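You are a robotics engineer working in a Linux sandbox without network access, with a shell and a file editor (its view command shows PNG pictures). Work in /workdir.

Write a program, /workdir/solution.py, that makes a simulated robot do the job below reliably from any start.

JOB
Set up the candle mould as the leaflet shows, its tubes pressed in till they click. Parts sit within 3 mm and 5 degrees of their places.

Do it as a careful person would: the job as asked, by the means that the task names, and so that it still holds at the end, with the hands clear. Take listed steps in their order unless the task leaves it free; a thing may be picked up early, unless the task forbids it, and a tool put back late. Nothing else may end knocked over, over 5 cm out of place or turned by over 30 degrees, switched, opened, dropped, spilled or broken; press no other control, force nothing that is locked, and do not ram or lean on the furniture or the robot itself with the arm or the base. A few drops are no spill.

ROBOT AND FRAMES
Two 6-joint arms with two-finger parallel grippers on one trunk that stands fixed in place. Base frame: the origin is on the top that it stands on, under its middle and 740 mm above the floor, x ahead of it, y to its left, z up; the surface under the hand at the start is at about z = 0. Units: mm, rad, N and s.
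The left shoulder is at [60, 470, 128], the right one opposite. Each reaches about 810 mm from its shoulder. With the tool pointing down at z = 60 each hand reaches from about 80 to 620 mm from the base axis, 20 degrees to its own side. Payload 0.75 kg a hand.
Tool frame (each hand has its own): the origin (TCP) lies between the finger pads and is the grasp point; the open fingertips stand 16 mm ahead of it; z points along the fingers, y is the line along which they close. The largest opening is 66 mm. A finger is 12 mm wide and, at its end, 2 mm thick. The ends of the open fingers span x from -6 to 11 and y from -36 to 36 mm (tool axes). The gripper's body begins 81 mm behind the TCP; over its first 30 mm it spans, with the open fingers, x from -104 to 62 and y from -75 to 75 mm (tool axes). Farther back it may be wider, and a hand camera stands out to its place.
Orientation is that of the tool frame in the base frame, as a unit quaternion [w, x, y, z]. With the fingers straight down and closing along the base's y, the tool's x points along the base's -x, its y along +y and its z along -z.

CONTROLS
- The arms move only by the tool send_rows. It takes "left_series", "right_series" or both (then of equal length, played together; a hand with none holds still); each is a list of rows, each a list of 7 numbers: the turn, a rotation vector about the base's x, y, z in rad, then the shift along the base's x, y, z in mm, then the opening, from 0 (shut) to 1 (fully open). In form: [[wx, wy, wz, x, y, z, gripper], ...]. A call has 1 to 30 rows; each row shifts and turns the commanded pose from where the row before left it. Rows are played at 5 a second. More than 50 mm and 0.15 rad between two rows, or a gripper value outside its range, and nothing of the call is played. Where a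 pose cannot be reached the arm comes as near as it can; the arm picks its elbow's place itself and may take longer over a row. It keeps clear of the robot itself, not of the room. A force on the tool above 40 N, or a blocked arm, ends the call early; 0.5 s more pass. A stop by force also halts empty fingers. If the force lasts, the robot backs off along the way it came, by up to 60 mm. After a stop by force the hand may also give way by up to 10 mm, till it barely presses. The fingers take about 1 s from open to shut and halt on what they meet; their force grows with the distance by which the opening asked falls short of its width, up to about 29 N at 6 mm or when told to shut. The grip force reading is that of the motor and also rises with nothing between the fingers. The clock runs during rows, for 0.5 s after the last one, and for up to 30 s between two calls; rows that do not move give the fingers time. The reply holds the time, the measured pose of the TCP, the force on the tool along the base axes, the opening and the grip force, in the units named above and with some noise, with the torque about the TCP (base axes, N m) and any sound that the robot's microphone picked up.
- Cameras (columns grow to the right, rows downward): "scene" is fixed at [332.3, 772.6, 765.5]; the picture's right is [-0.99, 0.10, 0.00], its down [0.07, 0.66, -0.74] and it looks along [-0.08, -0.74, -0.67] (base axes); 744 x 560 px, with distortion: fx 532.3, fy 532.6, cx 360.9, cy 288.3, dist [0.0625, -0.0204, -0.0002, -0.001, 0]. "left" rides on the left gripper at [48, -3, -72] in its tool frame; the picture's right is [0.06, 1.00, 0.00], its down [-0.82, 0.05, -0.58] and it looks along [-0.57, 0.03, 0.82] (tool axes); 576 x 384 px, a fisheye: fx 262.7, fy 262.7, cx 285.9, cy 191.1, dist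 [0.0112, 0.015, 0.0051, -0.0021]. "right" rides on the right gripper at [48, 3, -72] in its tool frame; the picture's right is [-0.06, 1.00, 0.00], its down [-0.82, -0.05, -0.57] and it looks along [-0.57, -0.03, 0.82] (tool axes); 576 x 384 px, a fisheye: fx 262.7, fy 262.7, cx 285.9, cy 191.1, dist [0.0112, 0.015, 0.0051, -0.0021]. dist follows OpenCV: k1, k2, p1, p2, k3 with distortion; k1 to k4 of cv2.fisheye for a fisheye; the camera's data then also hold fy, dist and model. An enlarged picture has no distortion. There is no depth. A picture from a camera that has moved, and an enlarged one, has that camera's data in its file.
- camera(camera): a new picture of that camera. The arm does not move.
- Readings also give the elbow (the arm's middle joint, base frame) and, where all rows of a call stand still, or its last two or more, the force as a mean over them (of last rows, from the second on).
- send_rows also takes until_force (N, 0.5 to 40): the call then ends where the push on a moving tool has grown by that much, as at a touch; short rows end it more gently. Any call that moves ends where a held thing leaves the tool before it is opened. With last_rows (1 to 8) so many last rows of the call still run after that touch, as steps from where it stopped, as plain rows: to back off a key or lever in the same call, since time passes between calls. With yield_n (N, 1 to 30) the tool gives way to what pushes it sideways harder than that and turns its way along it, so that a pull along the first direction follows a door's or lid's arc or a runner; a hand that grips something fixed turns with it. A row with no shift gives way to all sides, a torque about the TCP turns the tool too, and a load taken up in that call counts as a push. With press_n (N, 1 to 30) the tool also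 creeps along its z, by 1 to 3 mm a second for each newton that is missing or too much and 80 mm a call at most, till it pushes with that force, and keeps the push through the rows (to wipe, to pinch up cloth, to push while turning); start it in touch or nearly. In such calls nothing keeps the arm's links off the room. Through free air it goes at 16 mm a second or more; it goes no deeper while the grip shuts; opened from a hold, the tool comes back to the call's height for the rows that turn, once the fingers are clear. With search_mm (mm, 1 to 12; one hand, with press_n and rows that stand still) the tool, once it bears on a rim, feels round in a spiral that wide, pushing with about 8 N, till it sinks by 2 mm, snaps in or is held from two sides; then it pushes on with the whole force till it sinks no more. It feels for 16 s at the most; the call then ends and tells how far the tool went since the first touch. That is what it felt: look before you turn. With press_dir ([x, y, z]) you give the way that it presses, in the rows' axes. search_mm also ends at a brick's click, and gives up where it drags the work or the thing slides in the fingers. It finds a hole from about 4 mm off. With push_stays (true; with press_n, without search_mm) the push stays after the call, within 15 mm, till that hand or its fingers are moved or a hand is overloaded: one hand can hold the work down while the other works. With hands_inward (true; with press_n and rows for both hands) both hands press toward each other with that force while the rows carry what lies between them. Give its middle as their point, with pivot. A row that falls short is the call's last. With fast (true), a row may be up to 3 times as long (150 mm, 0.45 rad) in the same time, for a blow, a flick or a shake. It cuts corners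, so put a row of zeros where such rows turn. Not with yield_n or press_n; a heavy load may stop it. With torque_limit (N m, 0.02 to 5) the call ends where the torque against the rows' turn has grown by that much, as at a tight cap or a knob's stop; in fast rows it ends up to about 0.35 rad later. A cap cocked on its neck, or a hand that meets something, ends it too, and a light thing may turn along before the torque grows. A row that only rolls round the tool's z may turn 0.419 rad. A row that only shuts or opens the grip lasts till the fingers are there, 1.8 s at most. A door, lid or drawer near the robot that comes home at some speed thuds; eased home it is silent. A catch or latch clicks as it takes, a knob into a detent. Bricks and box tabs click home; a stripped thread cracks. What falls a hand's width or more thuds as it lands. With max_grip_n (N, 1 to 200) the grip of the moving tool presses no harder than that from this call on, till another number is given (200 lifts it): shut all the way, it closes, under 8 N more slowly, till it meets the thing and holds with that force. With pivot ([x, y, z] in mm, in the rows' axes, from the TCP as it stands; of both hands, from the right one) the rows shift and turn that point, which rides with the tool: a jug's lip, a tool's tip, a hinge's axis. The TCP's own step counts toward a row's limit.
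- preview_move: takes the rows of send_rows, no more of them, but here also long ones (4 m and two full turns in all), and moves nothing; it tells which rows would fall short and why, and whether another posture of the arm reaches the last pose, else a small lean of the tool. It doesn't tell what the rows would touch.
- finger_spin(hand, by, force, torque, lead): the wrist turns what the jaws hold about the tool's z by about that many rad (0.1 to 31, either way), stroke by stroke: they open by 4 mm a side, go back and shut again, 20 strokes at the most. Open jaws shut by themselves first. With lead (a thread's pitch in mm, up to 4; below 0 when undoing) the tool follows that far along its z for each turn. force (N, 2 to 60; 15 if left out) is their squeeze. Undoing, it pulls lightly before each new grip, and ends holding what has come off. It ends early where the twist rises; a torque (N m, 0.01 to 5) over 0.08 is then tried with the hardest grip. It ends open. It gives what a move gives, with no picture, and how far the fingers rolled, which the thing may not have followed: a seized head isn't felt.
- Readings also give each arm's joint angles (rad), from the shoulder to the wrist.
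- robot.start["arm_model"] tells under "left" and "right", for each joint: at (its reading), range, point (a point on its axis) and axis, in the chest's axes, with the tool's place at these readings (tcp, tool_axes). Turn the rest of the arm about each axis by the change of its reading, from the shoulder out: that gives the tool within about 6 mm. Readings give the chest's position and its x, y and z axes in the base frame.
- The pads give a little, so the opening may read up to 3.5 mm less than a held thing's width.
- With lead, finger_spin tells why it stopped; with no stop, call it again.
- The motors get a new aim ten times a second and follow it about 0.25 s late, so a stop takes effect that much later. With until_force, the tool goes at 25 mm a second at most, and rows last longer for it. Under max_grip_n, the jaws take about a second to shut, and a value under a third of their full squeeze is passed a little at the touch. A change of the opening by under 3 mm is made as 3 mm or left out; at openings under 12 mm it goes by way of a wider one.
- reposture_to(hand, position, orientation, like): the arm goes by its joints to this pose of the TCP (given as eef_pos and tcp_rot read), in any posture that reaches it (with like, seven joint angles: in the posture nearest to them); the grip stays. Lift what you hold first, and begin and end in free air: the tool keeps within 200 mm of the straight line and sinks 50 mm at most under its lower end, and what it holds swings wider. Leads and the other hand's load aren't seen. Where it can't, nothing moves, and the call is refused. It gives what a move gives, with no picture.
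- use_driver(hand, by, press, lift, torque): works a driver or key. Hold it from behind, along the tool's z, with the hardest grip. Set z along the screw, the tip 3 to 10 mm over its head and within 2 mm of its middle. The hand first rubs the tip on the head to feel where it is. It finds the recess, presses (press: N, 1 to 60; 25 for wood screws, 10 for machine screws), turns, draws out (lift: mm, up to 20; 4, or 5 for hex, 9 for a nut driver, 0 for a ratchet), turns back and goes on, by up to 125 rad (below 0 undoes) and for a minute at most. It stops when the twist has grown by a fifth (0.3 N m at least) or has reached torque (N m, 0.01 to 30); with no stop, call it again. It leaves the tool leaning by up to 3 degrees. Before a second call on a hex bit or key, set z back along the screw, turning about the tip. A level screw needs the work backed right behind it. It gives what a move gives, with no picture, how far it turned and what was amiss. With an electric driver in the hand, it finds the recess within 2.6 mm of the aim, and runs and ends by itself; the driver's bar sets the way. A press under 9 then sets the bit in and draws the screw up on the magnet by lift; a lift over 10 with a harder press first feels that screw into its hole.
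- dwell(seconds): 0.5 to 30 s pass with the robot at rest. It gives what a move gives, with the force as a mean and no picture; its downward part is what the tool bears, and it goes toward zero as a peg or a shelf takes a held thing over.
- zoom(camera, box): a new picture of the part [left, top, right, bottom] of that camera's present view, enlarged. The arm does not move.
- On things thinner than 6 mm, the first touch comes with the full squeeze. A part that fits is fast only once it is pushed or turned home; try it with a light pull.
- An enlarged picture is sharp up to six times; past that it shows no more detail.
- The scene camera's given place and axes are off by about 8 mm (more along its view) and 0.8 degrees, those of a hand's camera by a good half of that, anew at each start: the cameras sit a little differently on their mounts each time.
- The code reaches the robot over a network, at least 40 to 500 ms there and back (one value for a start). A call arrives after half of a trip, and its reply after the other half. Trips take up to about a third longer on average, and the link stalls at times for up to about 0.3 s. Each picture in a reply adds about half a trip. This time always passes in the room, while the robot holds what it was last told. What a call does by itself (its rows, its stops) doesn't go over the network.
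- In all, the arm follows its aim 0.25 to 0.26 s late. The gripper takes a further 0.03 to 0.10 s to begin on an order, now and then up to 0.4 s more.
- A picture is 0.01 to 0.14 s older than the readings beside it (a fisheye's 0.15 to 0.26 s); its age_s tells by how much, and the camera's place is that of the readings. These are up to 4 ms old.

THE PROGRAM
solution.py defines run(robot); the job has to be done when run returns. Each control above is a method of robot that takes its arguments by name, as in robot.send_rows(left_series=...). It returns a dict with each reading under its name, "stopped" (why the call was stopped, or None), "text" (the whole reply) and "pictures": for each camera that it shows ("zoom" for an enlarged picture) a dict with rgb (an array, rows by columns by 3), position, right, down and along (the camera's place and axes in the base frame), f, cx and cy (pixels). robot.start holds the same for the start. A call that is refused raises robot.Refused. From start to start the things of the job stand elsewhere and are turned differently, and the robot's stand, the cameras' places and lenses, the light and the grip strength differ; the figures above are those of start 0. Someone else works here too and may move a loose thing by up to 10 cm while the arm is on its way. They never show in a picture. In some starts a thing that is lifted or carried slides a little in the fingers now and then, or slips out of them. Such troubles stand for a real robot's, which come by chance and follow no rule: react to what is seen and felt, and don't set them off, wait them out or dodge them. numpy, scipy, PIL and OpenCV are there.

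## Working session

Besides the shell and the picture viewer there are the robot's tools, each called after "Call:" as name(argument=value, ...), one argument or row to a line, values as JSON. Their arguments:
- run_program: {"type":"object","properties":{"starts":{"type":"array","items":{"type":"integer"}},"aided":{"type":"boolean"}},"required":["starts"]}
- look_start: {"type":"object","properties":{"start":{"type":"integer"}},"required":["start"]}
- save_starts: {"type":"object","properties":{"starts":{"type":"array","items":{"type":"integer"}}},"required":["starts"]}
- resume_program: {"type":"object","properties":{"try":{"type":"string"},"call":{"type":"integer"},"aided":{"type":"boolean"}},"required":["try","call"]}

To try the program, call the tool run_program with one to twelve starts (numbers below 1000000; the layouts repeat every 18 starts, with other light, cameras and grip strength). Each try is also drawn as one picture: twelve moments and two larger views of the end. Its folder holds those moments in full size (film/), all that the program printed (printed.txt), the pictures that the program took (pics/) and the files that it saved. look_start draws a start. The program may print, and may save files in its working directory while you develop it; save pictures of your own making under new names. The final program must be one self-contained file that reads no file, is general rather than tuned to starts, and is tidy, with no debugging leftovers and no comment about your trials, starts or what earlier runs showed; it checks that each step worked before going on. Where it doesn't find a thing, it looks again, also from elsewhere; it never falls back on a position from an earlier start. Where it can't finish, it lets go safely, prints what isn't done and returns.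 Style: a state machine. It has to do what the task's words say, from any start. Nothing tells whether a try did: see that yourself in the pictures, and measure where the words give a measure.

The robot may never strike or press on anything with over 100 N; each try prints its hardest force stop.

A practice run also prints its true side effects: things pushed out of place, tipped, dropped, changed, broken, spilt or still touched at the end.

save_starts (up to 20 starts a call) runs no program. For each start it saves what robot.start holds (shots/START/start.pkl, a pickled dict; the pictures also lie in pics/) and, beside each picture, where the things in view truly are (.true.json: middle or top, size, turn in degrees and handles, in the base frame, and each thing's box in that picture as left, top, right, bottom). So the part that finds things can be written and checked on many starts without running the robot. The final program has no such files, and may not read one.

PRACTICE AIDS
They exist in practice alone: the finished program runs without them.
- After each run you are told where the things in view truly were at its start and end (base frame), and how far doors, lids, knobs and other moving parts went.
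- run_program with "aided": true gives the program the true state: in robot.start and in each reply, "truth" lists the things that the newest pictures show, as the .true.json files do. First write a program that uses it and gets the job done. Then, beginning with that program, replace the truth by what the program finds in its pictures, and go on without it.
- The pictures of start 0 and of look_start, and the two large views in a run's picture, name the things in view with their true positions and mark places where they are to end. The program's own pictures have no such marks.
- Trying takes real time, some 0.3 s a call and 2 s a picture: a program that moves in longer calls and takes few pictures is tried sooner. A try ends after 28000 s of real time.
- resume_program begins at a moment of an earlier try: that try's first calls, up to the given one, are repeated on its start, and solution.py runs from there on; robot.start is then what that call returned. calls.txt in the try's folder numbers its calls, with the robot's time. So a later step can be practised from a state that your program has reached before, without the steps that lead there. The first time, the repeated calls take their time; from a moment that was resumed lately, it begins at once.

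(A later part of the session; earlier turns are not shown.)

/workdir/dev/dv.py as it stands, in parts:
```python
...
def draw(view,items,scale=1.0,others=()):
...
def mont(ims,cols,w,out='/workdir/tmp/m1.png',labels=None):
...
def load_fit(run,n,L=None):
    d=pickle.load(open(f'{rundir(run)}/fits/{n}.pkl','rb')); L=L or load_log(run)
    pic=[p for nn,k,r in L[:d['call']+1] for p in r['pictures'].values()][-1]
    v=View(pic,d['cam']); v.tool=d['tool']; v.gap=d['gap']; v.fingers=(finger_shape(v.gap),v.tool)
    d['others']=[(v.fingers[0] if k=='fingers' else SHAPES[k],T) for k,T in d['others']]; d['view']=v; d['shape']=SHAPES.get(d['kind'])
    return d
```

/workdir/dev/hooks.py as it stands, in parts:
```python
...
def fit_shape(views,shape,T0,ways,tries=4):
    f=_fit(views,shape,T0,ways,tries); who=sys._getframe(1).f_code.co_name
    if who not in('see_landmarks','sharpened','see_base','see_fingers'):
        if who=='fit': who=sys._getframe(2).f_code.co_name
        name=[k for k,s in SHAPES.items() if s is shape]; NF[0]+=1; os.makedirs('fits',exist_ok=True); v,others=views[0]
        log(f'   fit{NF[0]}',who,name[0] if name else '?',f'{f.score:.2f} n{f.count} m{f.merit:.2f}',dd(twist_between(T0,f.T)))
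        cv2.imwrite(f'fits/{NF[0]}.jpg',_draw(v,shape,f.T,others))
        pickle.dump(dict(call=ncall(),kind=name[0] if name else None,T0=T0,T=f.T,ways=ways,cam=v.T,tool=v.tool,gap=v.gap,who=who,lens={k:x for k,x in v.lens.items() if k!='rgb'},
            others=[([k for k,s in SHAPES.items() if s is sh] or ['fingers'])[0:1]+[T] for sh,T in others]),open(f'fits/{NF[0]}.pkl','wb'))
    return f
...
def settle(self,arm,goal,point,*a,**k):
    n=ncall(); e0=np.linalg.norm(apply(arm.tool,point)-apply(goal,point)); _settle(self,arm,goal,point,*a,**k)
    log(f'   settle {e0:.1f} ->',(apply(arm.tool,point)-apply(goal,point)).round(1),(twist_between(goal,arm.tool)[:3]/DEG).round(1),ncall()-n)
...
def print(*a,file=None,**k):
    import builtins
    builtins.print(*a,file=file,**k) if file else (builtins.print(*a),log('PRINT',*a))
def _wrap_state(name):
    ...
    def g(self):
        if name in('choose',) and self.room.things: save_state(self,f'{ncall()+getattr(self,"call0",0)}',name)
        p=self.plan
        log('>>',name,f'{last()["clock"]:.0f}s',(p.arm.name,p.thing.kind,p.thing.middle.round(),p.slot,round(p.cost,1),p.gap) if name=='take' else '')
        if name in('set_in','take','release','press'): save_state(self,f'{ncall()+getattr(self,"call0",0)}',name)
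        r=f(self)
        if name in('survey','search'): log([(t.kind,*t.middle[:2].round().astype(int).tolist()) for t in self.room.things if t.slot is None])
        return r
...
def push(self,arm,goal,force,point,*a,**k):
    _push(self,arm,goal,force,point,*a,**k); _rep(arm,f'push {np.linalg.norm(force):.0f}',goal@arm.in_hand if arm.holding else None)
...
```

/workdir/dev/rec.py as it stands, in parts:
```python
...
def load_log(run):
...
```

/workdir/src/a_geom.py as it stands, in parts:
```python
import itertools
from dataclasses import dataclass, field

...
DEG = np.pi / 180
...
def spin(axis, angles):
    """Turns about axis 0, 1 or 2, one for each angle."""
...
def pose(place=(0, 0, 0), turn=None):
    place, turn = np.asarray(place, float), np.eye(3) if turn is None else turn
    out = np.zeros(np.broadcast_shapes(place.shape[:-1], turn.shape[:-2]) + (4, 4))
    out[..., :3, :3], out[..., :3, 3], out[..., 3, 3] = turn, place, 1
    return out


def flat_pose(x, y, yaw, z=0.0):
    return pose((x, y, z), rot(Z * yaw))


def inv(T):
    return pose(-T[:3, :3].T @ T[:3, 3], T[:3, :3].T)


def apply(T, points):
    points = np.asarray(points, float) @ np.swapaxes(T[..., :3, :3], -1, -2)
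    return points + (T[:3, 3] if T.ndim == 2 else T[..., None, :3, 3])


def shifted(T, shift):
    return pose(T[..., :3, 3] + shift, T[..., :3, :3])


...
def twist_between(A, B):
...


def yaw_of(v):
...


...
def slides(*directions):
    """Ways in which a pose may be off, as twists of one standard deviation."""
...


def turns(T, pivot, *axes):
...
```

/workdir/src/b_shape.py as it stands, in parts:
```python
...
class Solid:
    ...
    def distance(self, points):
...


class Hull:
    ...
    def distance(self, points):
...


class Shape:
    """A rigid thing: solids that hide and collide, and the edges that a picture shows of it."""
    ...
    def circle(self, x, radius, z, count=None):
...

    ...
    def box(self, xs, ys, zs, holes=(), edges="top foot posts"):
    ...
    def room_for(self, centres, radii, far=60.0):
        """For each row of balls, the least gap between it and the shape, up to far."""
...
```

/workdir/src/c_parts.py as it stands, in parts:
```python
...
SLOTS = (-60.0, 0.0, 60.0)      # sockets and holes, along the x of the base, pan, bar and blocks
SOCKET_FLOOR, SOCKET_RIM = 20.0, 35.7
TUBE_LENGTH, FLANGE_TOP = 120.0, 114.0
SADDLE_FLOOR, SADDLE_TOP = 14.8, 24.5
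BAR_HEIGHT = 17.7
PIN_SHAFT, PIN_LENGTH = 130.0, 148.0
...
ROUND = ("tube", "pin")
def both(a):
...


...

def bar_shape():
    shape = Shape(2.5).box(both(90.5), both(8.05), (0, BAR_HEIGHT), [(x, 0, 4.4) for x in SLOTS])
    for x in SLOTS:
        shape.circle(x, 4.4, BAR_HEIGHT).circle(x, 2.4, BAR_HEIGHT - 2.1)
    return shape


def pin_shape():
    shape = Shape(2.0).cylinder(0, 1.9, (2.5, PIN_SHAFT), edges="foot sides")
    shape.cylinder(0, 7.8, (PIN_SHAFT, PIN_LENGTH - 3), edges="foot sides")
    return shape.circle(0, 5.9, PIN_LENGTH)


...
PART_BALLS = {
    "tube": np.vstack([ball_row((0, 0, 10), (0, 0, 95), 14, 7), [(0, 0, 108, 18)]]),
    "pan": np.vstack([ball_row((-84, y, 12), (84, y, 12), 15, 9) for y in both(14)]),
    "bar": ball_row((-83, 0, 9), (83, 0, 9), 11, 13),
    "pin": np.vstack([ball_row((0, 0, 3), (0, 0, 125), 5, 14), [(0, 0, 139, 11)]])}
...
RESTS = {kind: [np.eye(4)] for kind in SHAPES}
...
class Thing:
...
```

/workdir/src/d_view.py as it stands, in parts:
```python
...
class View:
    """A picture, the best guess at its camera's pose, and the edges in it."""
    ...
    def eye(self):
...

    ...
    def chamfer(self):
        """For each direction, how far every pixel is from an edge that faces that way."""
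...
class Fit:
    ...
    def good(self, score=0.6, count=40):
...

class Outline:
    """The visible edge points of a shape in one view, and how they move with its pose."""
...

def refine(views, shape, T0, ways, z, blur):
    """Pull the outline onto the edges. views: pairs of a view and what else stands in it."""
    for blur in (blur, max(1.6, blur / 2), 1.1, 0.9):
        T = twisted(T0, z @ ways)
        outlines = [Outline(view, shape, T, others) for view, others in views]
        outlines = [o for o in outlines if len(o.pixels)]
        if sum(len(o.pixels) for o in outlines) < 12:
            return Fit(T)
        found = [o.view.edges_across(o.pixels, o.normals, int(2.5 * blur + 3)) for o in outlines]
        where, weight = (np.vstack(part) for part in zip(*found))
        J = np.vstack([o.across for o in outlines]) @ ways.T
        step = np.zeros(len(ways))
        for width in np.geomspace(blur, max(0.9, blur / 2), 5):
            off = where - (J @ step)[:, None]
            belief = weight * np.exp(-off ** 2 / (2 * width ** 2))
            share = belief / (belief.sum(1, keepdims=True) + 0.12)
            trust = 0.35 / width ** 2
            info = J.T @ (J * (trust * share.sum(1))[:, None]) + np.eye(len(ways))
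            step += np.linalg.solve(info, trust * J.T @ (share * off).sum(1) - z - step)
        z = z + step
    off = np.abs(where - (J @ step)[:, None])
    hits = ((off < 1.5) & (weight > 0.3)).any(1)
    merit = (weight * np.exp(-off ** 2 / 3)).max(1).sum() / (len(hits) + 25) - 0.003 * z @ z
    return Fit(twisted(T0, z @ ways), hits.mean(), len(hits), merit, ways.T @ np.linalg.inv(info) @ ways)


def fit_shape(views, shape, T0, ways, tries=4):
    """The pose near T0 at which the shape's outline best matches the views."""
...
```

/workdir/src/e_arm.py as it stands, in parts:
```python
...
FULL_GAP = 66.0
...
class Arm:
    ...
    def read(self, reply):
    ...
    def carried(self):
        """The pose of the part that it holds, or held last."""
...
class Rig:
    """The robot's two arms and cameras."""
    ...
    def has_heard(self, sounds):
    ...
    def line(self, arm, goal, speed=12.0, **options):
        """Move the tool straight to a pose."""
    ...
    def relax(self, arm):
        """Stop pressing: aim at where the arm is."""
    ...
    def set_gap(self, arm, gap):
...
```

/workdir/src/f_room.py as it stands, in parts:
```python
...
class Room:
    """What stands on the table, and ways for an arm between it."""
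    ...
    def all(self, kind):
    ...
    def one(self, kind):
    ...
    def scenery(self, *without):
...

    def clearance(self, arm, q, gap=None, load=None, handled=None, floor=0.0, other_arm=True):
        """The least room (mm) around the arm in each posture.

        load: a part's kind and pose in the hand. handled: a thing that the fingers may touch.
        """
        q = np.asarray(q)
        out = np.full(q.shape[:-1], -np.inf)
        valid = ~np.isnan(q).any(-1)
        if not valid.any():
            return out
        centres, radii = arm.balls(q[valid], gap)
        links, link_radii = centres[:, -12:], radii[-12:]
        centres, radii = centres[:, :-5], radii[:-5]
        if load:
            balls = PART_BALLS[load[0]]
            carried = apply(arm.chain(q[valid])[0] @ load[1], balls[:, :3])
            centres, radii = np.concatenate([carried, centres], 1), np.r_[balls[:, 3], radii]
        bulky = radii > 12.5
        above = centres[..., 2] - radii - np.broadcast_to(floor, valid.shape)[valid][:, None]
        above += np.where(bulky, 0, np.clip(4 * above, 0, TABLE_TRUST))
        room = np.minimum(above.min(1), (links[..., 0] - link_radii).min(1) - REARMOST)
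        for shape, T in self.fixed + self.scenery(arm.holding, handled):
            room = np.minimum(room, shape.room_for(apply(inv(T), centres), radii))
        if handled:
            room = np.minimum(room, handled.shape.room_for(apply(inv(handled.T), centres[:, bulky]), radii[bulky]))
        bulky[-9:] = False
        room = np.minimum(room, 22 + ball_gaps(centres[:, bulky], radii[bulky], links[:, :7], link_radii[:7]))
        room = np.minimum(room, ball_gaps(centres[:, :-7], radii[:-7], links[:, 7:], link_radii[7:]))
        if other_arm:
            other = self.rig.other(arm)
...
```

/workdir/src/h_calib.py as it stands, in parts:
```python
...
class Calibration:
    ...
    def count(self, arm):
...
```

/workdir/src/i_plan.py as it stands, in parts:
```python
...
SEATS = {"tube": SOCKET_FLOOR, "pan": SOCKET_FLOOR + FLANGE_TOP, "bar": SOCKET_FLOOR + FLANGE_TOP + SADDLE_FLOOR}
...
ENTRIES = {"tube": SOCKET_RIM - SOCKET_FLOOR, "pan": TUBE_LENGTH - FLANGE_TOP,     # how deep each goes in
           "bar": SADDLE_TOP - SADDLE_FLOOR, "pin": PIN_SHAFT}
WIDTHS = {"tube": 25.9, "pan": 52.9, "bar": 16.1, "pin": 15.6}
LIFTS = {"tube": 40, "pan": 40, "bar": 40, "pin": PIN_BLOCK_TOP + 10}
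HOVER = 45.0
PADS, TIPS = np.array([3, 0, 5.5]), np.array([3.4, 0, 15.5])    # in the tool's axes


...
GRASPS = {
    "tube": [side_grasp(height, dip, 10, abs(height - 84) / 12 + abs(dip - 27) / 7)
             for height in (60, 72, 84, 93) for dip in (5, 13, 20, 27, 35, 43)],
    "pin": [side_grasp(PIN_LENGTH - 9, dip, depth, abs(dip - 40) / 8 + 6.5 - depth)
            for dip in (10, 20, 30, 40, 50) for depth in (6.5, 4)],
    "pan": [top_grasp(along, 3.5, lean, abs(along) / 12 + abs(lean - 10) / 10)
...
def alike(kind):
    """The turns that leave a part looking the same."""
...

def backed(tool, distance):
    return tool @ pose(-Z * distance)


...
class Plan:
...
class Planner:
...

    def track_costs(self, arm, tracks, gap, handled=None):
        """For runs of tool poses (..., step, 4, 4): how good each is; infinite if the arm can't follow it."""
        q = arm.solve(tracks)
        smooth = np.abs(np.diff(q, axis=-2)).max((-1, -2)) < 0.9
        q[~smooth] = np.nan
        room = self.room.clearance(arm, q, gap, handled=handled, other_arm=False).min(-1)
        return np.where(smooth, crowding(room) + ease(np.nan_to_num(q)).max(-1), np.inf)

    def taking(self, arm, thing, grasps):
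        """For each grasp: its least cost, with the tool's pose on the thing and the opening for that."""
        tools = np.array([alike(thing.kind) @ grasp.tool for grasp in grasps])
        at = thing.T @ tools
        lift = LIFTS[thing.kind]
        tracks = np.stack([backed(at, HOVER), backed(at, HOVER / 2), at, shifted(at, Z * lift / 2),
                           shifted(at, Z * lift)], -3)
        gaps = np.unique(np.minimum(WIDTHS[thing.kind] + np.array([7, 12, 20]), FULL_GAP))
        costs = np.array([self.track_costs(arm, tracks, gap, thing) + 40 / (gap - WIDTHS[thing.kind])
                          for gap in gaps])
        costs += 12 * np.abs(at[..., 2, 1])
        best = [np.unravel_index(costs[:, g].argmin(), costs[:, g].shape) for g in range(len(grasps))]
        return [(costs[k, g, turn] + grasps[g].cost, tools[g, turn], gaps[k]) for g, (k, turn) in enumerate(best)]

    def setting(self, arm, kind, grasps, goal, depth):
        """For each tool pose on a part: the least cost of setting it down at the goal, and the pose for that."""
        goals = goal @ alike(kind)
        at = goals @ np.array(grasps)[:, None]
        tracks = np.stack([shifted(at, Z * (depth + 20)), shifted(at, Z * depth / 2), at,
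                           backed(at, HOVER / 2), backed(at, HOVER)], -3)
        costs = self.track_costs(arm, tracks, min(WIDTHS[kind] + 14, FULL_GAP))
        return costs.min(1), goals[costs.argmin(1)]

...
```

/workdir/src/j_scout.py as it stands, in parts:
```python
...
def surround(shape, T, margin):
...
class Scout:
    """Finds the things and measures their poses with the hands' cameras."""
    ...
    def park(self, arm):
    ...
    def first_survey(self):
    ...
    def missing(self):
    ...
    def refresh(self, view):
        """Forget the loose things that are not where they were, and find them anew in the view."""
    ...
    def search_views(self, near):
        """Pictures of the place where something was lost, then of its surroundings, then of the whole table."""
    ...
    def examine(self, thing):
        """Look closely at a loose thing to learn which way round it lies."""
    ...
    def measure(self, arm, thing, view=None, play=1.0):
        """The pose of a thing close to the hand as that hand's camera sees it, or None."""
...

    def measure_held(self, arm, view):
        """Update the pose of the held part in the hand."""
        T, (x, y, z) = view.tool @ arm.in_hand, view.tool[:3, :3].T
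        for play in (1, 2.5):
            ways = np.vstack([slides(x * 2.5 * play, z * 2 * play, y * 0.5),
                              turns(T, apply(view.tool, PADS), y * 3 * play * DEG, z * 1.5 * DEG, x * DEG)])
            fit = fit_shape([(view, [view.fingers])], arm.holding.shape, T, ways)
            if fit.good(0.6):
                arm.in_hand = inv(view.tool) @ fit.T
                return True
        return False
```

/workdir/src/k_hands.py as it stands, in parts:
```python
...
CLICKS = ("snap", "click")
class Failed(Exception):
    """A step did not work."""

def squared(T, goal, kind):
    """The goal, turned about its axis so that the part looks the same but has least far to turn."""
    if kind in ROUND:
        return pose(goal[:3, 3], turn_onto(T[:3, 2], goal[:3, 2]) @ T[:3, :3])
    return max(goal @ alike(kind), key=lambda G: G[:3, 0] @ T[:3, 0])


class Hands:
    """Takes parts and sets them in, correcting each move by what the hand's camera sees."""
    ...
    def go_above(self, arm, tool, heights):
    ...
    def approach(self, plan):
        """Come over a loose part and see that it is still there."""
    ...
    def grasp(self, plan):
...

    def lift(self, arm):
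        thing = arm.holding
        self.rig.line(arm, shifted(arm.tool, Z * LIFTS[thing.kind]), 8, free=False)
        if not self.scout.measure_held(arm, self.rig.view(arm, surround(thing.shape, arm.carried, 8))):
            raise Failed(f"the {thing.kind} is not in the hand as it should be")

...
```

```bash
cd /workdir; python3 - <<'E'
def sub(f,a,b,n=1):
    s=open(f).read(); assert s.count(a)>=1,(f,a); open(f,'w').write(s.replace(a,b) if n==0 else s.replace(a,b,n))
def between(f,a,b,new):
    s=open(f).read(); i=s.index(a); j=s.index(b,i) if b else len(s); open(f,'w').write(s[:i]+new+s[j:])
f='src/c_parts.py'
between(f,'def bar_shape','def pin_shape','''def bar_shape():
    shape = Shape(2.5).box(both(90.5), both(8.05), (0, BAR_HEIGHT), [(x, 0, 4.4) for x in SLOTS])
    shape.box(both(90), both(7.5), (0, BAR_HEIGHT - 2.1), [(x, 0, 2.4) for x in SLOTS], "")
    for x in SLOTS:
        shape.circle(x, 4.4, BAR_HEIGHT).circle(x, 2.4, BAR_HEIGHT - 2.1).circle(x, 2.4, 0)
    return shape


''')
f='src/i_plan.py'
between(f,'    def setting(',None,'''    def setting(self, arm, thing, grasps, goals, depth):
        """For each tool pose on a part: the least cost of setting it down at a goal, and the pose for that."""
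        goals = (np.reshape(goals, (-1, 1, 4, 4)) @ alike(thing.kind)).reshape(-1, 4, 4)
        at = goals @ np.array(grasps)[:, None]
        tracks = np.stack([shifted(at, Z * (depth + 20)), shifted(at, Z * depth / 2), at,
                           backed(at, HOVER / 2), backed(at, HOVER)], -3)
        costs = self.track_costs(arm, tracks, release_gap(thing.kind), gone=thing)
        return costs.min(1), goals[costs.argmin(1)]

    def finished(self, plans, slots):
        """These ways to hold one part in one hand, each with every slot that it can be set into."""
        found = []
        for slot in slots if plans else ():
            arm, thing = plans[0].arm, plans[0].thing
            seat = self.seat(thing.kind, slot)
            if self.room.is_free(thing, seat):
                costs, goals = self.setting(arm, thing, [p.grasp for p in plans], seat, ENTRIES[thing.kind])
                found += [replace(plan, cost=plan.cost + cost, goal=goal, slot=slot)
                          for plan, cost, goal in zip(plans, costs, goals) if np.isfinite(cost)]
        return found

    def plans(self, thing, slots):
        """Ways to take the thing and set it into one of the slots; at a high cost, to take it only."""
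        found = []
        for arm in self.room.rig.arms:
            takes = [Plan(cost, arm, thing, tool, gap) for cost, tool, gap
                     in self.taking(arm, thing, GRASPS[thing.kind]) if np.isfinite(cost)]
            found += self.finished(takes, slots) + [replace(plan, cost=plan.cost + DETOUR) for plan in takes]
        return found

    def resting_place(self, arm, slots):
        """A free place on the table for the held part, if possible one from which it can be set in."""
        thing = arm.holding
        spots = np.array([(x, arm.side * y, 10) for x in range(150, 460, 30) for y in range(-90, 460, 30)], float)
        free = np.min([shape.distance(apply(inv(T), spots)) for shape, T in
                       self.room.fixed + self.room.scenery(thing)], 0)
        merit = np.minimum(free, 150) - 0.15 * np.linalg.norm(spots - (320, arm.side * 200, 10), axis=1)
        options = []
        for spot, rest in itertools.product(spots[np.argsort(-merit)[:12:3]], RESTS[thing.kind]):
            goals = [flat_pose(*spot[:2], yaw) @ rest for yaw in np.arange(0, 360, 30) * DEG]
            for goal in [goal for goal in goals if self.room.is_free(thing, goal, 12)]:
                (cost,), (goal,) = self.setting(arm, thing, [inv(arm.in_hand)], goal, 20)
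                options.append((cost, goal))
        options = sorted((option for option in options if np.isfinite(option[0])), key=lambda option: option[0])
        for _, goal in options[:16:2]:
            thing.T = goal
            if any(plan.slot is not None for plan in self.plans(thing, slots)):
                return goal
        return options[0][1] if options else None
''')
sub(f,'''    def track_costs(self, arm, tracks, gap, handled=None):''','''    def track_costs(self, arm, tracks, gap, **things):''')
sub(f,'''handled=handled, other_arm=False)''','''other_arm=False, **things)''')
sub(f,'''self.track_costs(arm, tracks, gap, thing)''','''self.track_costs(arm, tracks, gap, handled=thing)''')
sub(f,"HOVER = 45.0\n","HOVER = 45.0\nDETOUR = 200.0      # the cost of having to lay a part down and take it anew\n")
sub(f,'''def backed(''','''def release_gap(kind):
    return min(WIDTHS[kind] + 14, FULL_GAP)


def backed(''')
sub('src/a_geom.py','dataclass, field','dataclass, replace')
f='src/f_room.py'
sub(f,"handled=None, floor=0.0, other_arm=True):","handled=None, gone=None, floor=0.0, other_arm=True):")
sub(f,'''handled: a thing that the fingers may touch.
''','''handled: a thing that the fingers may touch.
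        gone: a thing that will have been taken away by then.
''')
sub(f,"self.scenery(arm.holding, handled)","self.scenery(arm.holding, handled, gone)")
sub(f,'''    def clearance(''','''    def is_free(self, thing, T, margin=-3.0):
        """Is there room for a part at that pose, between the loose things or, with a margin, all things?"""
        balls = PART_BALLS[thing.kind]
        others = [(t.shape, t.T) for t in self.things if t is not thing and (
            margin > 0 or t.slot is None and t.kind in PART_BALLS)]
        return all(shape.room_for(apply(inv(place) @ T, balls[:, :3]), balls[:, 3]) > margin
                   for shape, place in self.fixed + others)

    def clearance(''')
f='src/j_scout.py'
between(f,'    def measure_held(',None,'''    def fit_held(self, arm, view, in_hand, play):
        T, (x, y, z) = view.tool @ in_hand, view.tool[:3, :3].T
        ways = np.vstack([slides(x * 2.5 * play, z * 2 * play, y * 0.5),
                          turns(T, apply(view.tool, PADS), y * 2.5 * play * DEG, z * 1.5 * DEG, x * DEG)])
        return fit_shape([(view, [view.fingers])], arm.holding.shape, T, ways)

    def measure_held(self, arm, view):
        """Update the pose of the held part in the hand, if it is near the one expected."""
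        fit = self.fit_held(arm, view, arm.in_hand, 1)
        if not fit.good(0.8):
            fit = max(fit, self.fit_held(arm, view, arm.in_hand, 2.5), key=lambda f: f.merit)
        if fit.good(0.68):
            arm.in_hand = inv(view.tool) @ fit.T
        return fit.good(0.68)

    def find_held(self, arm):
        """Look for the held part in all the ways that it may have swung and slid between the fingers."""
        shape = arm.holding.shape
        if self.measure_held(arm, self.rig.view(arm, surround(shape, arm.carried, 12))):
            return True
        swings = pose(PADS, spin(1, np.arange(-180, 180, 10) * DEG)) @ pose(-PADS) @ arm.in_hand
        slid = {"tube": (0, -18, 25, 50), "pin": (0,)}.get(arm.holding.kind, (-25, 0, 25))
        along = Z if arm.holding.kind in ROUND else X
        guesses = [swing @ pose(along * slide) for swing in swings for slide in slid]
        view = self.rig.view(arm, np.vstack([apply(arm.tool @ T, shape.points[::9]) for T in guesses]))
        guesses.sort(key=lambda T: -rough_match(view, shape, view.tool @ T, [view.fingers]))
        best = max((self.fit_held(arm, view, T, 2.5) for T in guesses[:24]), key=lambda fit: fit.evidence)
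        if best.good(0.6):
            arm.in_hand = inv(view.tool) @ best.T
        return self.measure_held(arm, self.rig.view(arm, surround(shape, arm.carried, 12)))
''')
sub('src/d_view.py','''def refine(''','''def rough_match(view, shape, T, others, blur=14.0):
    """How much nearer the outline lies to edges of its direction than to those across it."""
    outline = Outline(view, shape, T, others)
    u, v = (outline.pixels + 0.5).astype(int).T
    facing = np.round(yaw_of(outline.normals.T) / np.pi * View.BINS).astype(int)
    along, across = (np.exp(-view.chamfer[k % View.BINS, v, u] / blur) for k in (facing, facing + View.BINS // 2))
    return (along - 0.5 * across).sum() / (len(u) + 60)


def refine(''')
f='src/k_hands.py'
between(f,'    def lift(',None,'''    def lift(self, arm, height):
        self.rig.line(arm, shifted(arm.tool, Z * height), 8, free=False)

    def support(self, kind, slot):
        """What the part is to rest on, and its seat in that thing's axes."""
        if kind == "tube":
            return self.room.one("base"), pose((slot, 0, SOCKET_FLOOR))
        if kind == "pan":
            return Thing("stand", self.room.one("base").T), pose(Z * SEATS["pan"])
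        if kind == "bar":
            return self.room.one("pan"), pose(Z * SADDLE_FLOOR)
        bar = self.room.one("bar")
        along = slot * np.sign(bar.T[:3, 0] @ self.room.one("base").T[:3, 0])
        return bar, pose((along, 0, BAR_HEIGHT - PIN_SHAFT))

    def view_of(self, arm, shape, T, support):
        return self.rig.view(arm, np.vstack([surround(shape, T, 5), surround(support.shape, support.T, 0)]))

    def line_up(self, plan):
        """Bring the held part just over its place; gives the pose that it has when it is home."""
        arm, thing, rig = plan.arm, plan.thing, self.rig
        support, seat = self.support(thing.kind, plan.slot)
        depth = ENTRIES[thing.kind]
        for turn in range(6):
            view = self.view_of(arm, thing.shape, arm.carried, support)
            if not self.scout.measure_held(arm, view) or strays(thing.kind, inv(plan.grasp), arm.in_hand) > 14:
                raise Failed(f"the {thing.kind} has shifted in the fingers")
            seen = self.scout.measure(arm, support, view)
            if seen is None:
                raise Misplaced(f"the place for the {thing.kind} cannot be made out")
            mouth = apply(seen @ seat, Z * depth)
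            goal = flat_pose(*mouth[:2], yaw_of(seen[:3, 0]), mouth[2] - depth)
            goal = squared(arm.carried if turn else plan.goal, goal, thing.kind)
            off = twist_between(arm.carried, shifted(goal, Z * depth))
            if off[5] > -9 and np.linalg.norm(off[3:5]) < 0.7 + 0.15 * turn and np.linalg.norm(off[:3]) < DEG:
                break
            tool = shifted(goal @ inv(arm.in_hand), Z * (depth + 5))
            if turn == 0:
                rig.line(arm, shifted(tool, Z * 3), 8)
            rig.line(arm, tool, 8)
            rig.settle(arm, tool, arm.in_hand[:3, 3], 0.6, Z, 3)
        return goal

    def lower(self, arm, goal):
        """Lower the part onto its seat; False if it is held up on the way."""
        depth = ENTRIES[arm.holding.kind]
        stages = ((depth - 14, 2.5), (depth - 45, 5), (1, 6)) if depth > 50 else ((-1, 2.0),)
        for height, speed in stages:
            self.rig.line(arm, shifted(goal @ inv(arm.in_hand), Z * height), speed, free=False)
            if arm.carried[2, 3] - goal[2, 3] > height + 5:
                return False
        return True

    def press_home(self, arm):
        """Press the held tube down, harder and harder, till it clicks."""
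        tool, point = arm.tool, arm.carried[:3, 3]
        for force in (14, 24, 31, 38, 45):
            if not self.rig.has_heard(CLICKS):
                self.rig.push(arm, tool, -Z * force, point)
        self.rig.relax(arm)
        return self.rig.has_heard(CLICKS)

    def lay_down(self, arm, goal):
        tool = goal @ inv(arm.in_hand)
        self.go_above(arm, tool, (60, 40))
        self.rig.line(arm, shifted(tool, Z * 12), 8)
        self.rig.line(arm, tool, 3, free=False)
        self.let_go(arm)

    def let_go(self, arm):
        thing, arm.holding = arm.holding, None
        thing.T, thing.sure = arm.carried, False
        self.rig.set_gap(arm, release_gap(thing.kind))
        self.rig.line(arm, backed(arm.tool, HOVER), 10)

    def inspect(self, arm, thing, slot):
        """Does the part sit in its place? None if this view does not tell. Updates the part's pose."""
        support, seat = self.support(thing.kind, slot)
        view = self.view_of(arm, thing.shape, thing.T, support)
        below, seen = self.scout.measure(arm, support, view), self.scout.measure(arm, thing, view, 3)
        if below is None or seen is None:
            return None
        seen = support.T @ inv(below) @ seen
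        home = squared(seen, support.T @ seat, thing.kind)
        thing.T, thing.sure = seen if strays(thing.kind, seen, home, top=True) > 3.5 else home, True
        return thing.T is home
''')
sub(f,'''def squared(''','''class Misplaced(Failed):
    """A part that has been set in may have left its place."""


def strays(kind, A, B, top=False):
    """How far a part's ends, or just its top, lie apart between two poses."""
    ends = np.outer((1,) if top else (0, 1), Z * TUBE_LENGTH if kind == "tube" else Z * PIN_LENGTH)
    ends = ends if kind in ROUND else np.outer((-1, 1), X * 80)
    return np.linalg.norm(apply(A, ends) - apply(B, ends), axis=1).max()


def squared(''')
E
cat > src/m_job.py <<'E'


# ------------------------------------------------------------------ the job

ORDER = (("tube", SLOTS), ("pan", (0.0,)), ("bar", (0.0,)), ("pin", SLOTS))


class Job:
    """A state machine: each state is a method that does one step and gives the next state."""
    PATIENCE = 10   # troubles in a row, with no part set in between them

    def __init__(self, robot):
        self.rig = Rig(robot)
        self.room = Room(self.rig)
        self.scout, self.planner = Scout(self.rig, self.room), Planner(self.room)
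        self.hands = Hands(self.rig, self.room, self.scout)
        self.plan = self.last_seen = None
        self.troubles, self.misfits, self.failed_grasps, self.doubt = 0, 0, [], False

    def run(self, state):
        while state:
            try:
                state = state()
            except (Failed, Stopped) as trouble:
                print(f"{state.__name__}: {trouble}")
                self.troubles += 1
                self.doubt |= isinstance(trouble, (Misplaced, Stopped))
                state = self.recover if self.troubles < self.PATIENCE else None

    def due(self):
        """The kind of part whose turn it is, and its empty places."""
        for kind, slots in ORDER:
            empty = [slot for slot in slots if all(thing.slot != slot for thing in self.room.all(kind))]
            if empty:
                return kind, empty
        return None, []

    def lose(self, thing):
        self.last_seen = thing.middle * (1, 1, 0)
        if thing in self.room.things:
            self.room.things.remove(thing)

    def survey(self):
        if not self.scout.first_survey():
            raise Failed("the base cannot be found")
        return self.choose

    def choose(self):
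        kind, slots = self.due()
        if kind is None:
            return self.finish
        loose = [thing for thing in self.room.all(kind) if thing.slot is None]
        if len(loose) < len(slots):
            return self.search
        for thing in loose:
            if not thing.sure and not (kind == "pin" and thing.upright) and not self.scout.examine(thing):
                self.lose(thing)
                raise Failed(f"the {kind} is not where it was")
        plans = [plan for thing in loose for plan in self.planner.plans(thing, slots)]
        if not plans:
            raise Failed(f"no hand can take the {kind}")
        self.plan = min(plans, key=lambda plan: plan.cost + 12 * sum(
            np.abs(twist_between(tool, plan.thing.T @ plan.grasp) / (0.2, 0.2, 0.2, 9, 9, 9)).max() < 1
            for tool in self.failed_grasps))
        return self.take

    def search(self):
        kind = self.due()[0]
        for view in self.scout.search_views(self.last_seen):
            self.scout.refresh(view)
            if self.scout.missing()[kind] <= 0:
                return self.choose
        raise Failed(f"a {kind} cannot be found")

    def take(self):
        plan, self.misfits = self.plan, 0
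        self.failed_grasps.append(plan.thing.T @ plan.grasp)
        self.hands.approach(plan)
        self.hands.grasp(plan)
        self.hands.lift(plan.arm, LIFTS[plan.thing.kind])
        return self.carry

    def carry(self):
        arm, thing = self.plan.arm, self.plan.thing
        if not self.scout.find_held(arm):
            raise Failed(f"the {thing.kind} cannot be made out in the hand")
        held = replace(self.plan, grasp=inv(arm.in_hand))
        plans = self.planner.finished([held], self.due()[1])
        if not plans or self.misfits > 2:
            return self.put_down
        self.plan = min(plans, key=lambda plan: plan.cost + 3 * (plan.slot != held.slot))
        self.hands.go_above(arm, shifted(self.plan.goal @ held.grasp, Z * ENTRIES[thing.kind]), (35, 22))
        return self.set_in

    def set_in(self):
        arm, thing = self.plan.arm, self.plan.thing
        self.misfits += 1
        goal = self.hands.line_up(self.plan)
        self.rig.heard = ""
        if not self.hands.lower(arm, goal):
            raise Failed(f"the {thing.kind} does not go in")
        return self.press if thing.kind == "tube" else self.release

    def press(self):
        arm = self.plan.arm
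        if self.hands.press_home(arm):
            return self.release
        self.hands.let_go(arm)
        self.hands.inspect(arm, self.plan.thing, self.plan.slot)
        self.plan = None
        raise Failed("the tube has not clicked")

    def release(self):
        arm, thing, slot = self.plan.arm, self.plan.thing, self.plan.slot
        self.hands.let_go(arm)
        self.plan = None
        if not self.hands.inspect(arm, thing, slot):
            raise Misplaced(f"the {thing.kind} does not sit in its place")
        thing.slot, self.troubles = slot, 0
        return self.choose

    def put_down(self):
        arm = self.plan.arm
        goal = self.planner.resting_place(arm, self.due()[1])
        if goal is None:
            raise Failed(f"the {arm.holding.kind} cannot be laid down")
        self.hands.lay_down(arm, goal)
        self.plan = None
        return self.choose

    def recover(self):
        if not self.plan:
            return self.choose
        arm, thing = self.plan.arm, self.plan.thing
        if arm.holding and arm.gap > 2.5:
            above = SEATS[thing.kind] + ENTRIES[thing.kind] + 20 - arm.carried[2, 3]
            near = self.plan.slot is not None and np.linalg.norm((arm.carried - self.plan.goal)[:2, 3]) < 30
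            if near and above > 0:
                self.hands.lift(arm, above)
            return self.carry
        if arm.holding:
            thing.T, arm.holding = arm.carried, None
            self.rig.robot.dwell(seconds=2)
        self.rig.set_gap(arm, release_gap(thing.kind))
        if np.linalg.norm(arm.tool[:3, 3] - thing.middle) < 110:
            self.rig.line(arm, backed(arm.tool, 30), 10)
        self.lose(thing)
        self.plan = None
        return self.choose

    def finish(self):
        for arm in self.rig.arms:
            self.scout.park(arm)
E
python3 - <<'E'
f='/workdir/dev/hooks.py'; s=open(f).read()
s=s.replace("if who=='fit': who","if who in('fit','fit_held'): who")
s=s.replace("""    if who not in('see_landmarks','sharpened','see_base','see_fingers'):""","""    if who not in('see_landmarks','sharpened','see_base','see_fingers') and not(who=='fit_held' and sys._getframe(2).f_code.co_name=='<genexpr>'):""")
s=s.replace("('set_in','take','release','press')","('set_in','take','release','press','carry','recover','search','put_down')")
open(f,'w').write(s)
E
dev/build.sh dev/hooks.py
cat > tmp/s6.py <<'E'
exec(open('/workdir/dev/dv.py').read())
run='013_start41'; L=load_log(run); p=load_fit(run,21,L); view=p['view']; shape=p['shape']
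class A: holding=Thing('tube',np.eye(4)); in_hand=inv(view.tool)@p['T0']
arm=A
t=time.time()
swings = pose(PADS, spin(1, np.arange(-180, 180, 10) * DEG)) @ pose(-PADS) @ arm.in_hand
G=[(swing @ pose(Z * slide),a,slide) for swing,a in zip(swings,np.arange(-180, 180, 10)) for slide in (0,-18,25,50)]
G.sort(key=lambda g:-rough_match(view, shape, view.tool @ g[0], [view.fingers])); print(time.time()-t)
F=[Scout.fit_held(None,arm,view,g[0],2.5) for g in G[:40]]; print(time.time()-t)
for g,f in zip(G,F): print(g[1:],round(rough_match(view, shape, view.tool @ g[0], [view.fingers]),2),round(f.score,2),f.count,round(f.evidence))
f=max(F,key=lambda f:f.evidence); print(apply(inv(f.T)@view.tool,PADS),(inv(view.tool)@f.T)[:3,2]); mont([draw(view,[(shape,f.T)],1,[view.fingers])],1,600)
E
python3 tmp/s6.py
```

```text
2080 solution.py
0.36940574645996094
2.512059450149536
(np.int64(80), -18) 0.48 0.99 206 100
(np.int64(70), -18) 0.45 0.99 206 99
(np.int64(-100), 50) 0.41 0.58 186 26
(np.int64(60), -18) 0.41 0.99 206 93
(np.int64(70), 0) 0.37 0.98 205 95
(np.int64(80), 0) 0.37 1.0 206 97
(np.int64(-110), 25) 0.35 0.39 185 7
(np.int64(90), -18) 0.35 0.99 206 97
(np.int64(-120), 25) 0.35 0.37 184 1
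(np.int64(60), 0) 0.35 0.98 206 93
(np.int64(-110), 50) 0.35 0.57 186 26
(np.int64(-120), 50) 0.33 0.58 186 23
(np.int64(70), 50) 0.33 0.44 99 5
(np.int64(-110), 0) 0.32 0.46 128 10
(np.int64(80), 50) 0.31 0.41 119 3
(np.int64(-90), 25) 0.31 0.37 188 3
(np.int64(-120), 0) 0.31 0.44 130 10
(np.int64(160), 25) 0.31 0.28 188 -9
(np.int64(50), 25) 0.3 0.3 220 -9
(np.int64(100), -18) 0.3 0.57 204 31
(np.int64(-100), 25) 0.3 0.39 186 6
(np.int64(60), 25) 0.3 0.32 213 -7
(np.int64(-130), 25) 0.29 0.42 108 1
(np.int64(50), 0) 0.29 0.62 206 30
(np.int64(90), 0) 0.29 0.98 205 95
(np.int64(-130), 50) 0.29 0.44 84 4
(np.int64(-20), 25) 0.29 0.34 103 2
(np.int64(50), -18) 0.29 0.56 207 27
(np.int64(60), 50) 0.28 0.39 137 1
(np.int64(-90), 50) 0.28 0.5 188 16
(np.int64(80), 25) 0.28 0.4 226 7
(np.int64(110), -18) 0.28 0.34 190 -1
(np.int64(170), 50) 0.28 0.48 185 20
(np.int64(70), 25) 0.27 0.36 222 3
(np.int64(-180), 0) 0.27 0.4 123 6
(np.int64(50), 50) 0.27 0.28 124 -5
(np.int64(-100), 0) 0.27 0.5 123 9
(np.int64(120), -18) 0.27 0.29 139 0
(np.int64(100), 25) 0.26 0.33 226 -5
(np.int64(90), 50) 0.26 0.45 129 6
[-4.54  0.43 96.61] [-0.23 -0.02 -0.97]
```

Call:
run_program(
  starts=[36,37,40,42,44,47],
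)

```text
start 36: the program ran to its end; ended at 623 s after 242 calls; force stops 0; side effects: none; picture: runs/015_start36/film.png
truly, at the start (base frame, mm): pouring pan middle [304.0, 391.0, 13.0], turned 9.0 degrees; wick bar middle [25.0, 196.0, 9.0], turned 128.0 degrees; wick pin middle [11.0, -237.0, 79.0], turned 95.0 degrees; wick pin middle [6.0, -178.0, 79.0], turned 95.0 degrees; wick pin middle [2.0, -118.0, 79.0], turned 95.0 degrees; mould tube middle [311.0, -255.0, 14.0], turned -22.0 degrees; mould tube middle [211.0, -273.0, 14.0], turned -178.0 degrees; mould tube middle [255.0, 132.0, 14.0], turned -169.0 degrees; tube block middle [299.0, -165.0, 11.0], turned 71.0 degrees; pin block middle [7.0, -178.0, 25.0], turned 94.0 degrees
truly, at the end (base frame, mm): pouring pan middle [304.0, 391.0, 13.0], turned 9.0 degrees; wick bar middle [25.0, 196.0, 9.0], turned 128.0 degrees; wick pin middle [11.0, -237.0, 79.0], turned 95.0 degrees; wick pin middle [6.0, -178.0, 79.0], turned 95.0 degrees; wick pin middle [2.0, -118.0, 79.0], turned 95.0 degrees; mould tube middle [190.0, -10.0, 81.0], turned 168.0 degrees; mould tube middle [211.0, -273.0, 14.0], turned -178.0 degrees; mould tube middle [255.0, 132.0, 14.0], turned -169.0 degrees; tube block middle [299.0, -165.0, 11.0], turned 71.0 degrees; pin block middle [7.0, -178.0, 25.0], turned 94.0 degrees; leaflet middle [-187.0, 31.0, 133.0], turned 92.0 degrees
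press: the tube has not clicked
press: the tube has not clicked
choose: the tube is not where it was
choose: the tube is not where it was
choose: the tube is not where it was
choose: the tube is not where it was
choose: the tube is not where it was
choose: the tube is not where it was
choose: the tube is not where it was
choose: the tube is not where it was

start 37: the program ran to its end; ended at 742 s after 344 calls; force stops 0; side effects: none; picture: runs/015_start37/film.png
truly, at the start (base frame, mm): pouring pan middle [328.0, 230.0, 13.0], turned -2.0 degrees; wick bar middle [145.0, 138.0, 9.0], turned 15.0 degrees; wick pin middle [99.0, -309.0, 79.0], turned 90.0 degrees; wick pin middle [99.0, -249.0, 79.0], turned 90.0 degrees; wick pin middle [99.0, -189.0, 79.0], turned 90.0 degrees; mould tube middle [164.0, -308.0, 14.0], turned 7.0 degrees; mould tube middle [267.0, -430.0, 14.0], turned 89.0 degrees; mould tube middle [-34.0, -180.0, 14.0], turned -14.0 degrees; tube block middle [220.0, -270.0, 11.0], turned 90.0 degrees; pin block middle [100.0, -250.0, 25.0], turned 90.0 degrees
truly, at the end (base frame, mm): pouring pan middle [190.0, -1.0, 147.0], turned -90.0 degrees; wick bar middle [189.0, -2.0, 158.0], turned -90.0 degrees; wick pin middle [190.0, -62.0, 111.0], turned 2.0 degrees; wick pin middle [190.0, -1.0, 111.0], turned 44.0 degrees; wick pin middle [189.0, 58.0, 111.0], turned 75.0 degrees; mould tube middle [190.0, 0.0, 80.0], turned -107.0 degrees; mould tube middle [190.0, 60.0, 80.0], turned -104.0 degrees; mould tube middle [190.0, -60.0, 80.0], turned -134.0 degrees; tube block middle [220.0, -270.0, 11.0], turned 90.0 degrees; pin block middle [97.0, -251.0, 25.0], turned 89.0 degrees
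set_in: the tube does not go in
set_in: the tube does not go in
set_in: the pan does not go in
set_in: the bar does not go in

start 40: the program ran to its end; ended at 730 s after 336 calls; force stops 0; side effects: none; picture: runs/015_start40/film.png
truly, at the start (base frame, mm): pouring pan middle [198.0, -256.0, 13.0], turned 122.0 degrees; wick bar middle [387.0, -409.0, 9.0], turned 123.0 degrees; wick pin middle [387.0, 245.0, 79.0], turned -102.0 degrees; wick pin middle [374.0, 186.0, 79.0], turned -102.0 degrees; wick pin middle [362.0, 127.0, 79.0], turned -102.0 degrees; mould tube middle [148.0, -32.0, 14.0], turned -66.0 degrees; mould tube middle [253.0, 402.0, 14.0], turned 21.0 degrees; mould tube middle [243.0, -46.0, 14.0], turned -10.0 degrees; pin block middle [373.0, 187.0, 25.0], turned -102.0 degrees; tube block middle [280.0, 220.0, 11.0], turned -90.0 degrees; leaflet middle [568.0, -71.0, 133.0], turned -98.0 degrees
truly, at the end (base frame, mm): pouring pan middle [309.0, -50.0, 147.0], turned -90.0 degrees; wick bar middle [309.0, -50.0, 158.0], turned -90.0 degrees; wick pin middle [309.0, -50.0, 111.0], turned -72.0 degrees; wick pin middle [309.0, 10.0, 111.0], turned -55.0 degrees; wick pin middle [309.0, -109.0, 111.0], turned -41.0 degrees; mould tube middle [310.0, 10.0, 80.0], turned 76.0 degrees; mould tube middle [310.0, -110.0, 80.0], turned -30.0 degrees; mould tube middle [310.0, -50.0, 80.0], turned 73.0 degrees; tube block middle [280.0, 220.0, 11.0], turned -90.0 degrees; pin block middle [373.0, 187.0, 25.0], turned -102.0 degrees
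set_in: the tube does not go in

start 42: the program did not end by itself; ended at 109 s after 48 calls; force stops 0; side effects: none; picture: runs/015_start42/film.png
truly, at the start (base frame, mm): pouring pan middle [152.0, -255.0, 13.0], turned -11.0 degrees; wick bar middle [334.0, -180.0, 9.0], turned 130.0 degrees; wick pin middle [424.0, 238.0, 79.0], turned -81.0 degrees; wick pin middle [434.0, 179.0, 79.0], turned -81.0 degrees; wick pin middle [443.0, 120.0, 79.0], turned -81.0 degrees; mould tube middle [246.0, 104.0, 60.0], turned 52.0 degrees; mould tube middle [214.0, 35.0, 14.0], turned -35.0 degrees; mould tube middle [214.0, -71.0, 14.0], turned -3.0 degrees; pin block middle [432.0, 180.0, 25.0], turned -81.0 degrees; tube block middle [280.0, 320.0, 11.0], turned -90.0 degrees; leaflet middle [669.0, 22.0, 133.0], turned -85.0 degrees
truly, at the end (base frame, mm): pouring pan middle [152.0, -255.0, 13.0], turned -11.0 degrees; wick bar middle [334.0, -180.0, 9.0], turned 130.0 degrees; wick pin middle [424.0, 238.0, 79.0], turned -81.0 degrees; wick pin middle [434.0, 179.0, 79.0], turned -81.0 degrees; wick pin middle [443.0, 120.0, 79.0], turned -81.0 degrees; mould tube middle [246.0, 104.0, 60.0], turned 52.0 degrees; mould tube middle [214.0, 35.0, 14.0], turned -35.0 degrees; mould tube middle [214.0, -71.0, 14.0], turned -3.0 degrees; pin block middle [432.0, 180.0, 25.0], turned -81.0 degrees; tube block middle [280.0, 320.0, 11.0], turned -90.0 degrees; leaflet middle [669.0, 22.0, 133.0], turned -85.0 degrees

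start 44: the program ran to its end; ended at 726 s after 323 calls; force stops 0; side effects: none; picture: runs/015_start44/film.png
truly, at the start (base frame, mm): pouring pan middle [332.0, -291.0, 13.0], turned 103.0 degrees; wick bar middle [122.0, -112.0, 9.0], turned -113.0 degrees; wick pin middle [359.0, 254.0, 79.0], turned -91.0 degrees; wick pin middle [358.0, 194.0, 79.0], turned -91.0 degrees; wick pin middle [358.0, 134.0, 79.0], turned -91.0 degrees; mould tube middle [181.0, 41.0, 14.0], turned -122.0 degrees; mould tube middle [468.0, 39.0, 14.0], turned -91.0 degrees; mould tube middle [481.0, 272.0, 14.0], turned -129.0 degrees; pin block middle [357.0, 195.0, 25.0], turned -91.0 degrees; tube block middle [280.0, 220.0, 11.0], turned -90.0 degrees; leaflet middle [677.0, 26.0, 133.0], turned -92.0 degrees
truly, at the end (base frame, mm): pouring pan middle [309.0, -50.0, 147.0], turned 90.0 degrees; wick bar middle [309.0, -49.0, 158.0], turned 90.0 degrees; wick pin middle [308.0, 10.0, 111.0], turned -46.0 degrees; wick pin middle [308.0, -49.0, 111.0], turned -45.0 degrees; wick pin middle [308.0, -109.0, 111.0], turned -22.0 degrees; mould tube middle [310.0, 10.0, 80.0], turned 56.0 degrees; mould tube middle [310.0, -110.0, 80.0], turned -27.0 degrees; mould tube middle [310.0, -50.0, 80.0], turned 72.0 degrees; tube block middle [280.0, 220.0, 11.0], turned -90.0 degrees; pin block middle [356.0, 195.0, 25.0], turned -90.0 degrees

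start 47: the program ran to its end; ended at 1141 s after 525 calls; force stops 0; side effects: cm pin3 is still touched; picture: runs/015_start47/film.png
truly, at the start (base frame, mm): pouring pan middle [272.0, -362.0, 13.0], turned 150.0 degrees; wick bar middle [409.0, -190.0, 9.0], turned 62.0 degrees; wick pin middle [316.0, 352.0, 79.0], turned -79.0 degrees; wick pin middle [328.0, 293.0, 79.0], turned -79.0 degrees; wick pin middle [339.0, 235.0, 79.0], turned -79.0 degrees; mould tube middle [401.0, 8.0, 14.0], turned -105.0 degrees; mould tube middle [223.0, 121.0, 60.0], turned 147.0 degrees; mould tube middle [448.0, 142.0, 14.0], turned 154.0 degrees; pin block middle [326.0, 294.0, 25.0], turned -79.0 degrees; tube block middle [230.0, 270.0, 11.0], turned -90.0 degrees; leaflet middle [662.0, -68.0, 133.0], turned -90.0 degrees
truly, at the end (base frame, mm): pouring pan middle [259.0, 0.0, 147.0], turned -90.0 degrees; wick bar middle [259.0, 0.0, 158.0], turned -90.0 degrees; wick pin middle [258.0, -1.0, 111.0], turned -47.0 degrees; wick pin middle [258.0, 59.0, 111.0], turned -37.0 degrees; wick pin middle [264.0, -71.0, 271.0], turned 180.0 degrees; mould tube middle [260.0, 0.0, 80.0], turned 16.0 degrees; mould tube middle [260.0, -60.0, 80.0], turned 133.0 degrees; mould tube middle [260.0, 60.0, 80.0], turned -16.0 degrees
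choose: the tube is not where it was
take: stopped in row 7 (left hand): the held thing left the tool; the commanded pose is now the measured one
press: the tube has not clicked
set_in: the bar does not go in
set_in: the bar does not go in
set_in: the bar does not go in
set_in: the bar does not go in
set_in: the pin has shifted in the fingers
carry: the pin cannot be made out in the hand
carry: the pin cannot be made out in the hand
carry: the pin cannot be made out in the hand
carry: the pin cannot be made out in the hand
carry: the pin cannot be made out in the hand
carry: the pin cannot be made out in the hand
carry: the pin cannot be made out in the hand
carry: the pin cannot be made out in the hand
carry: the pin cannot be made out in the hand
```

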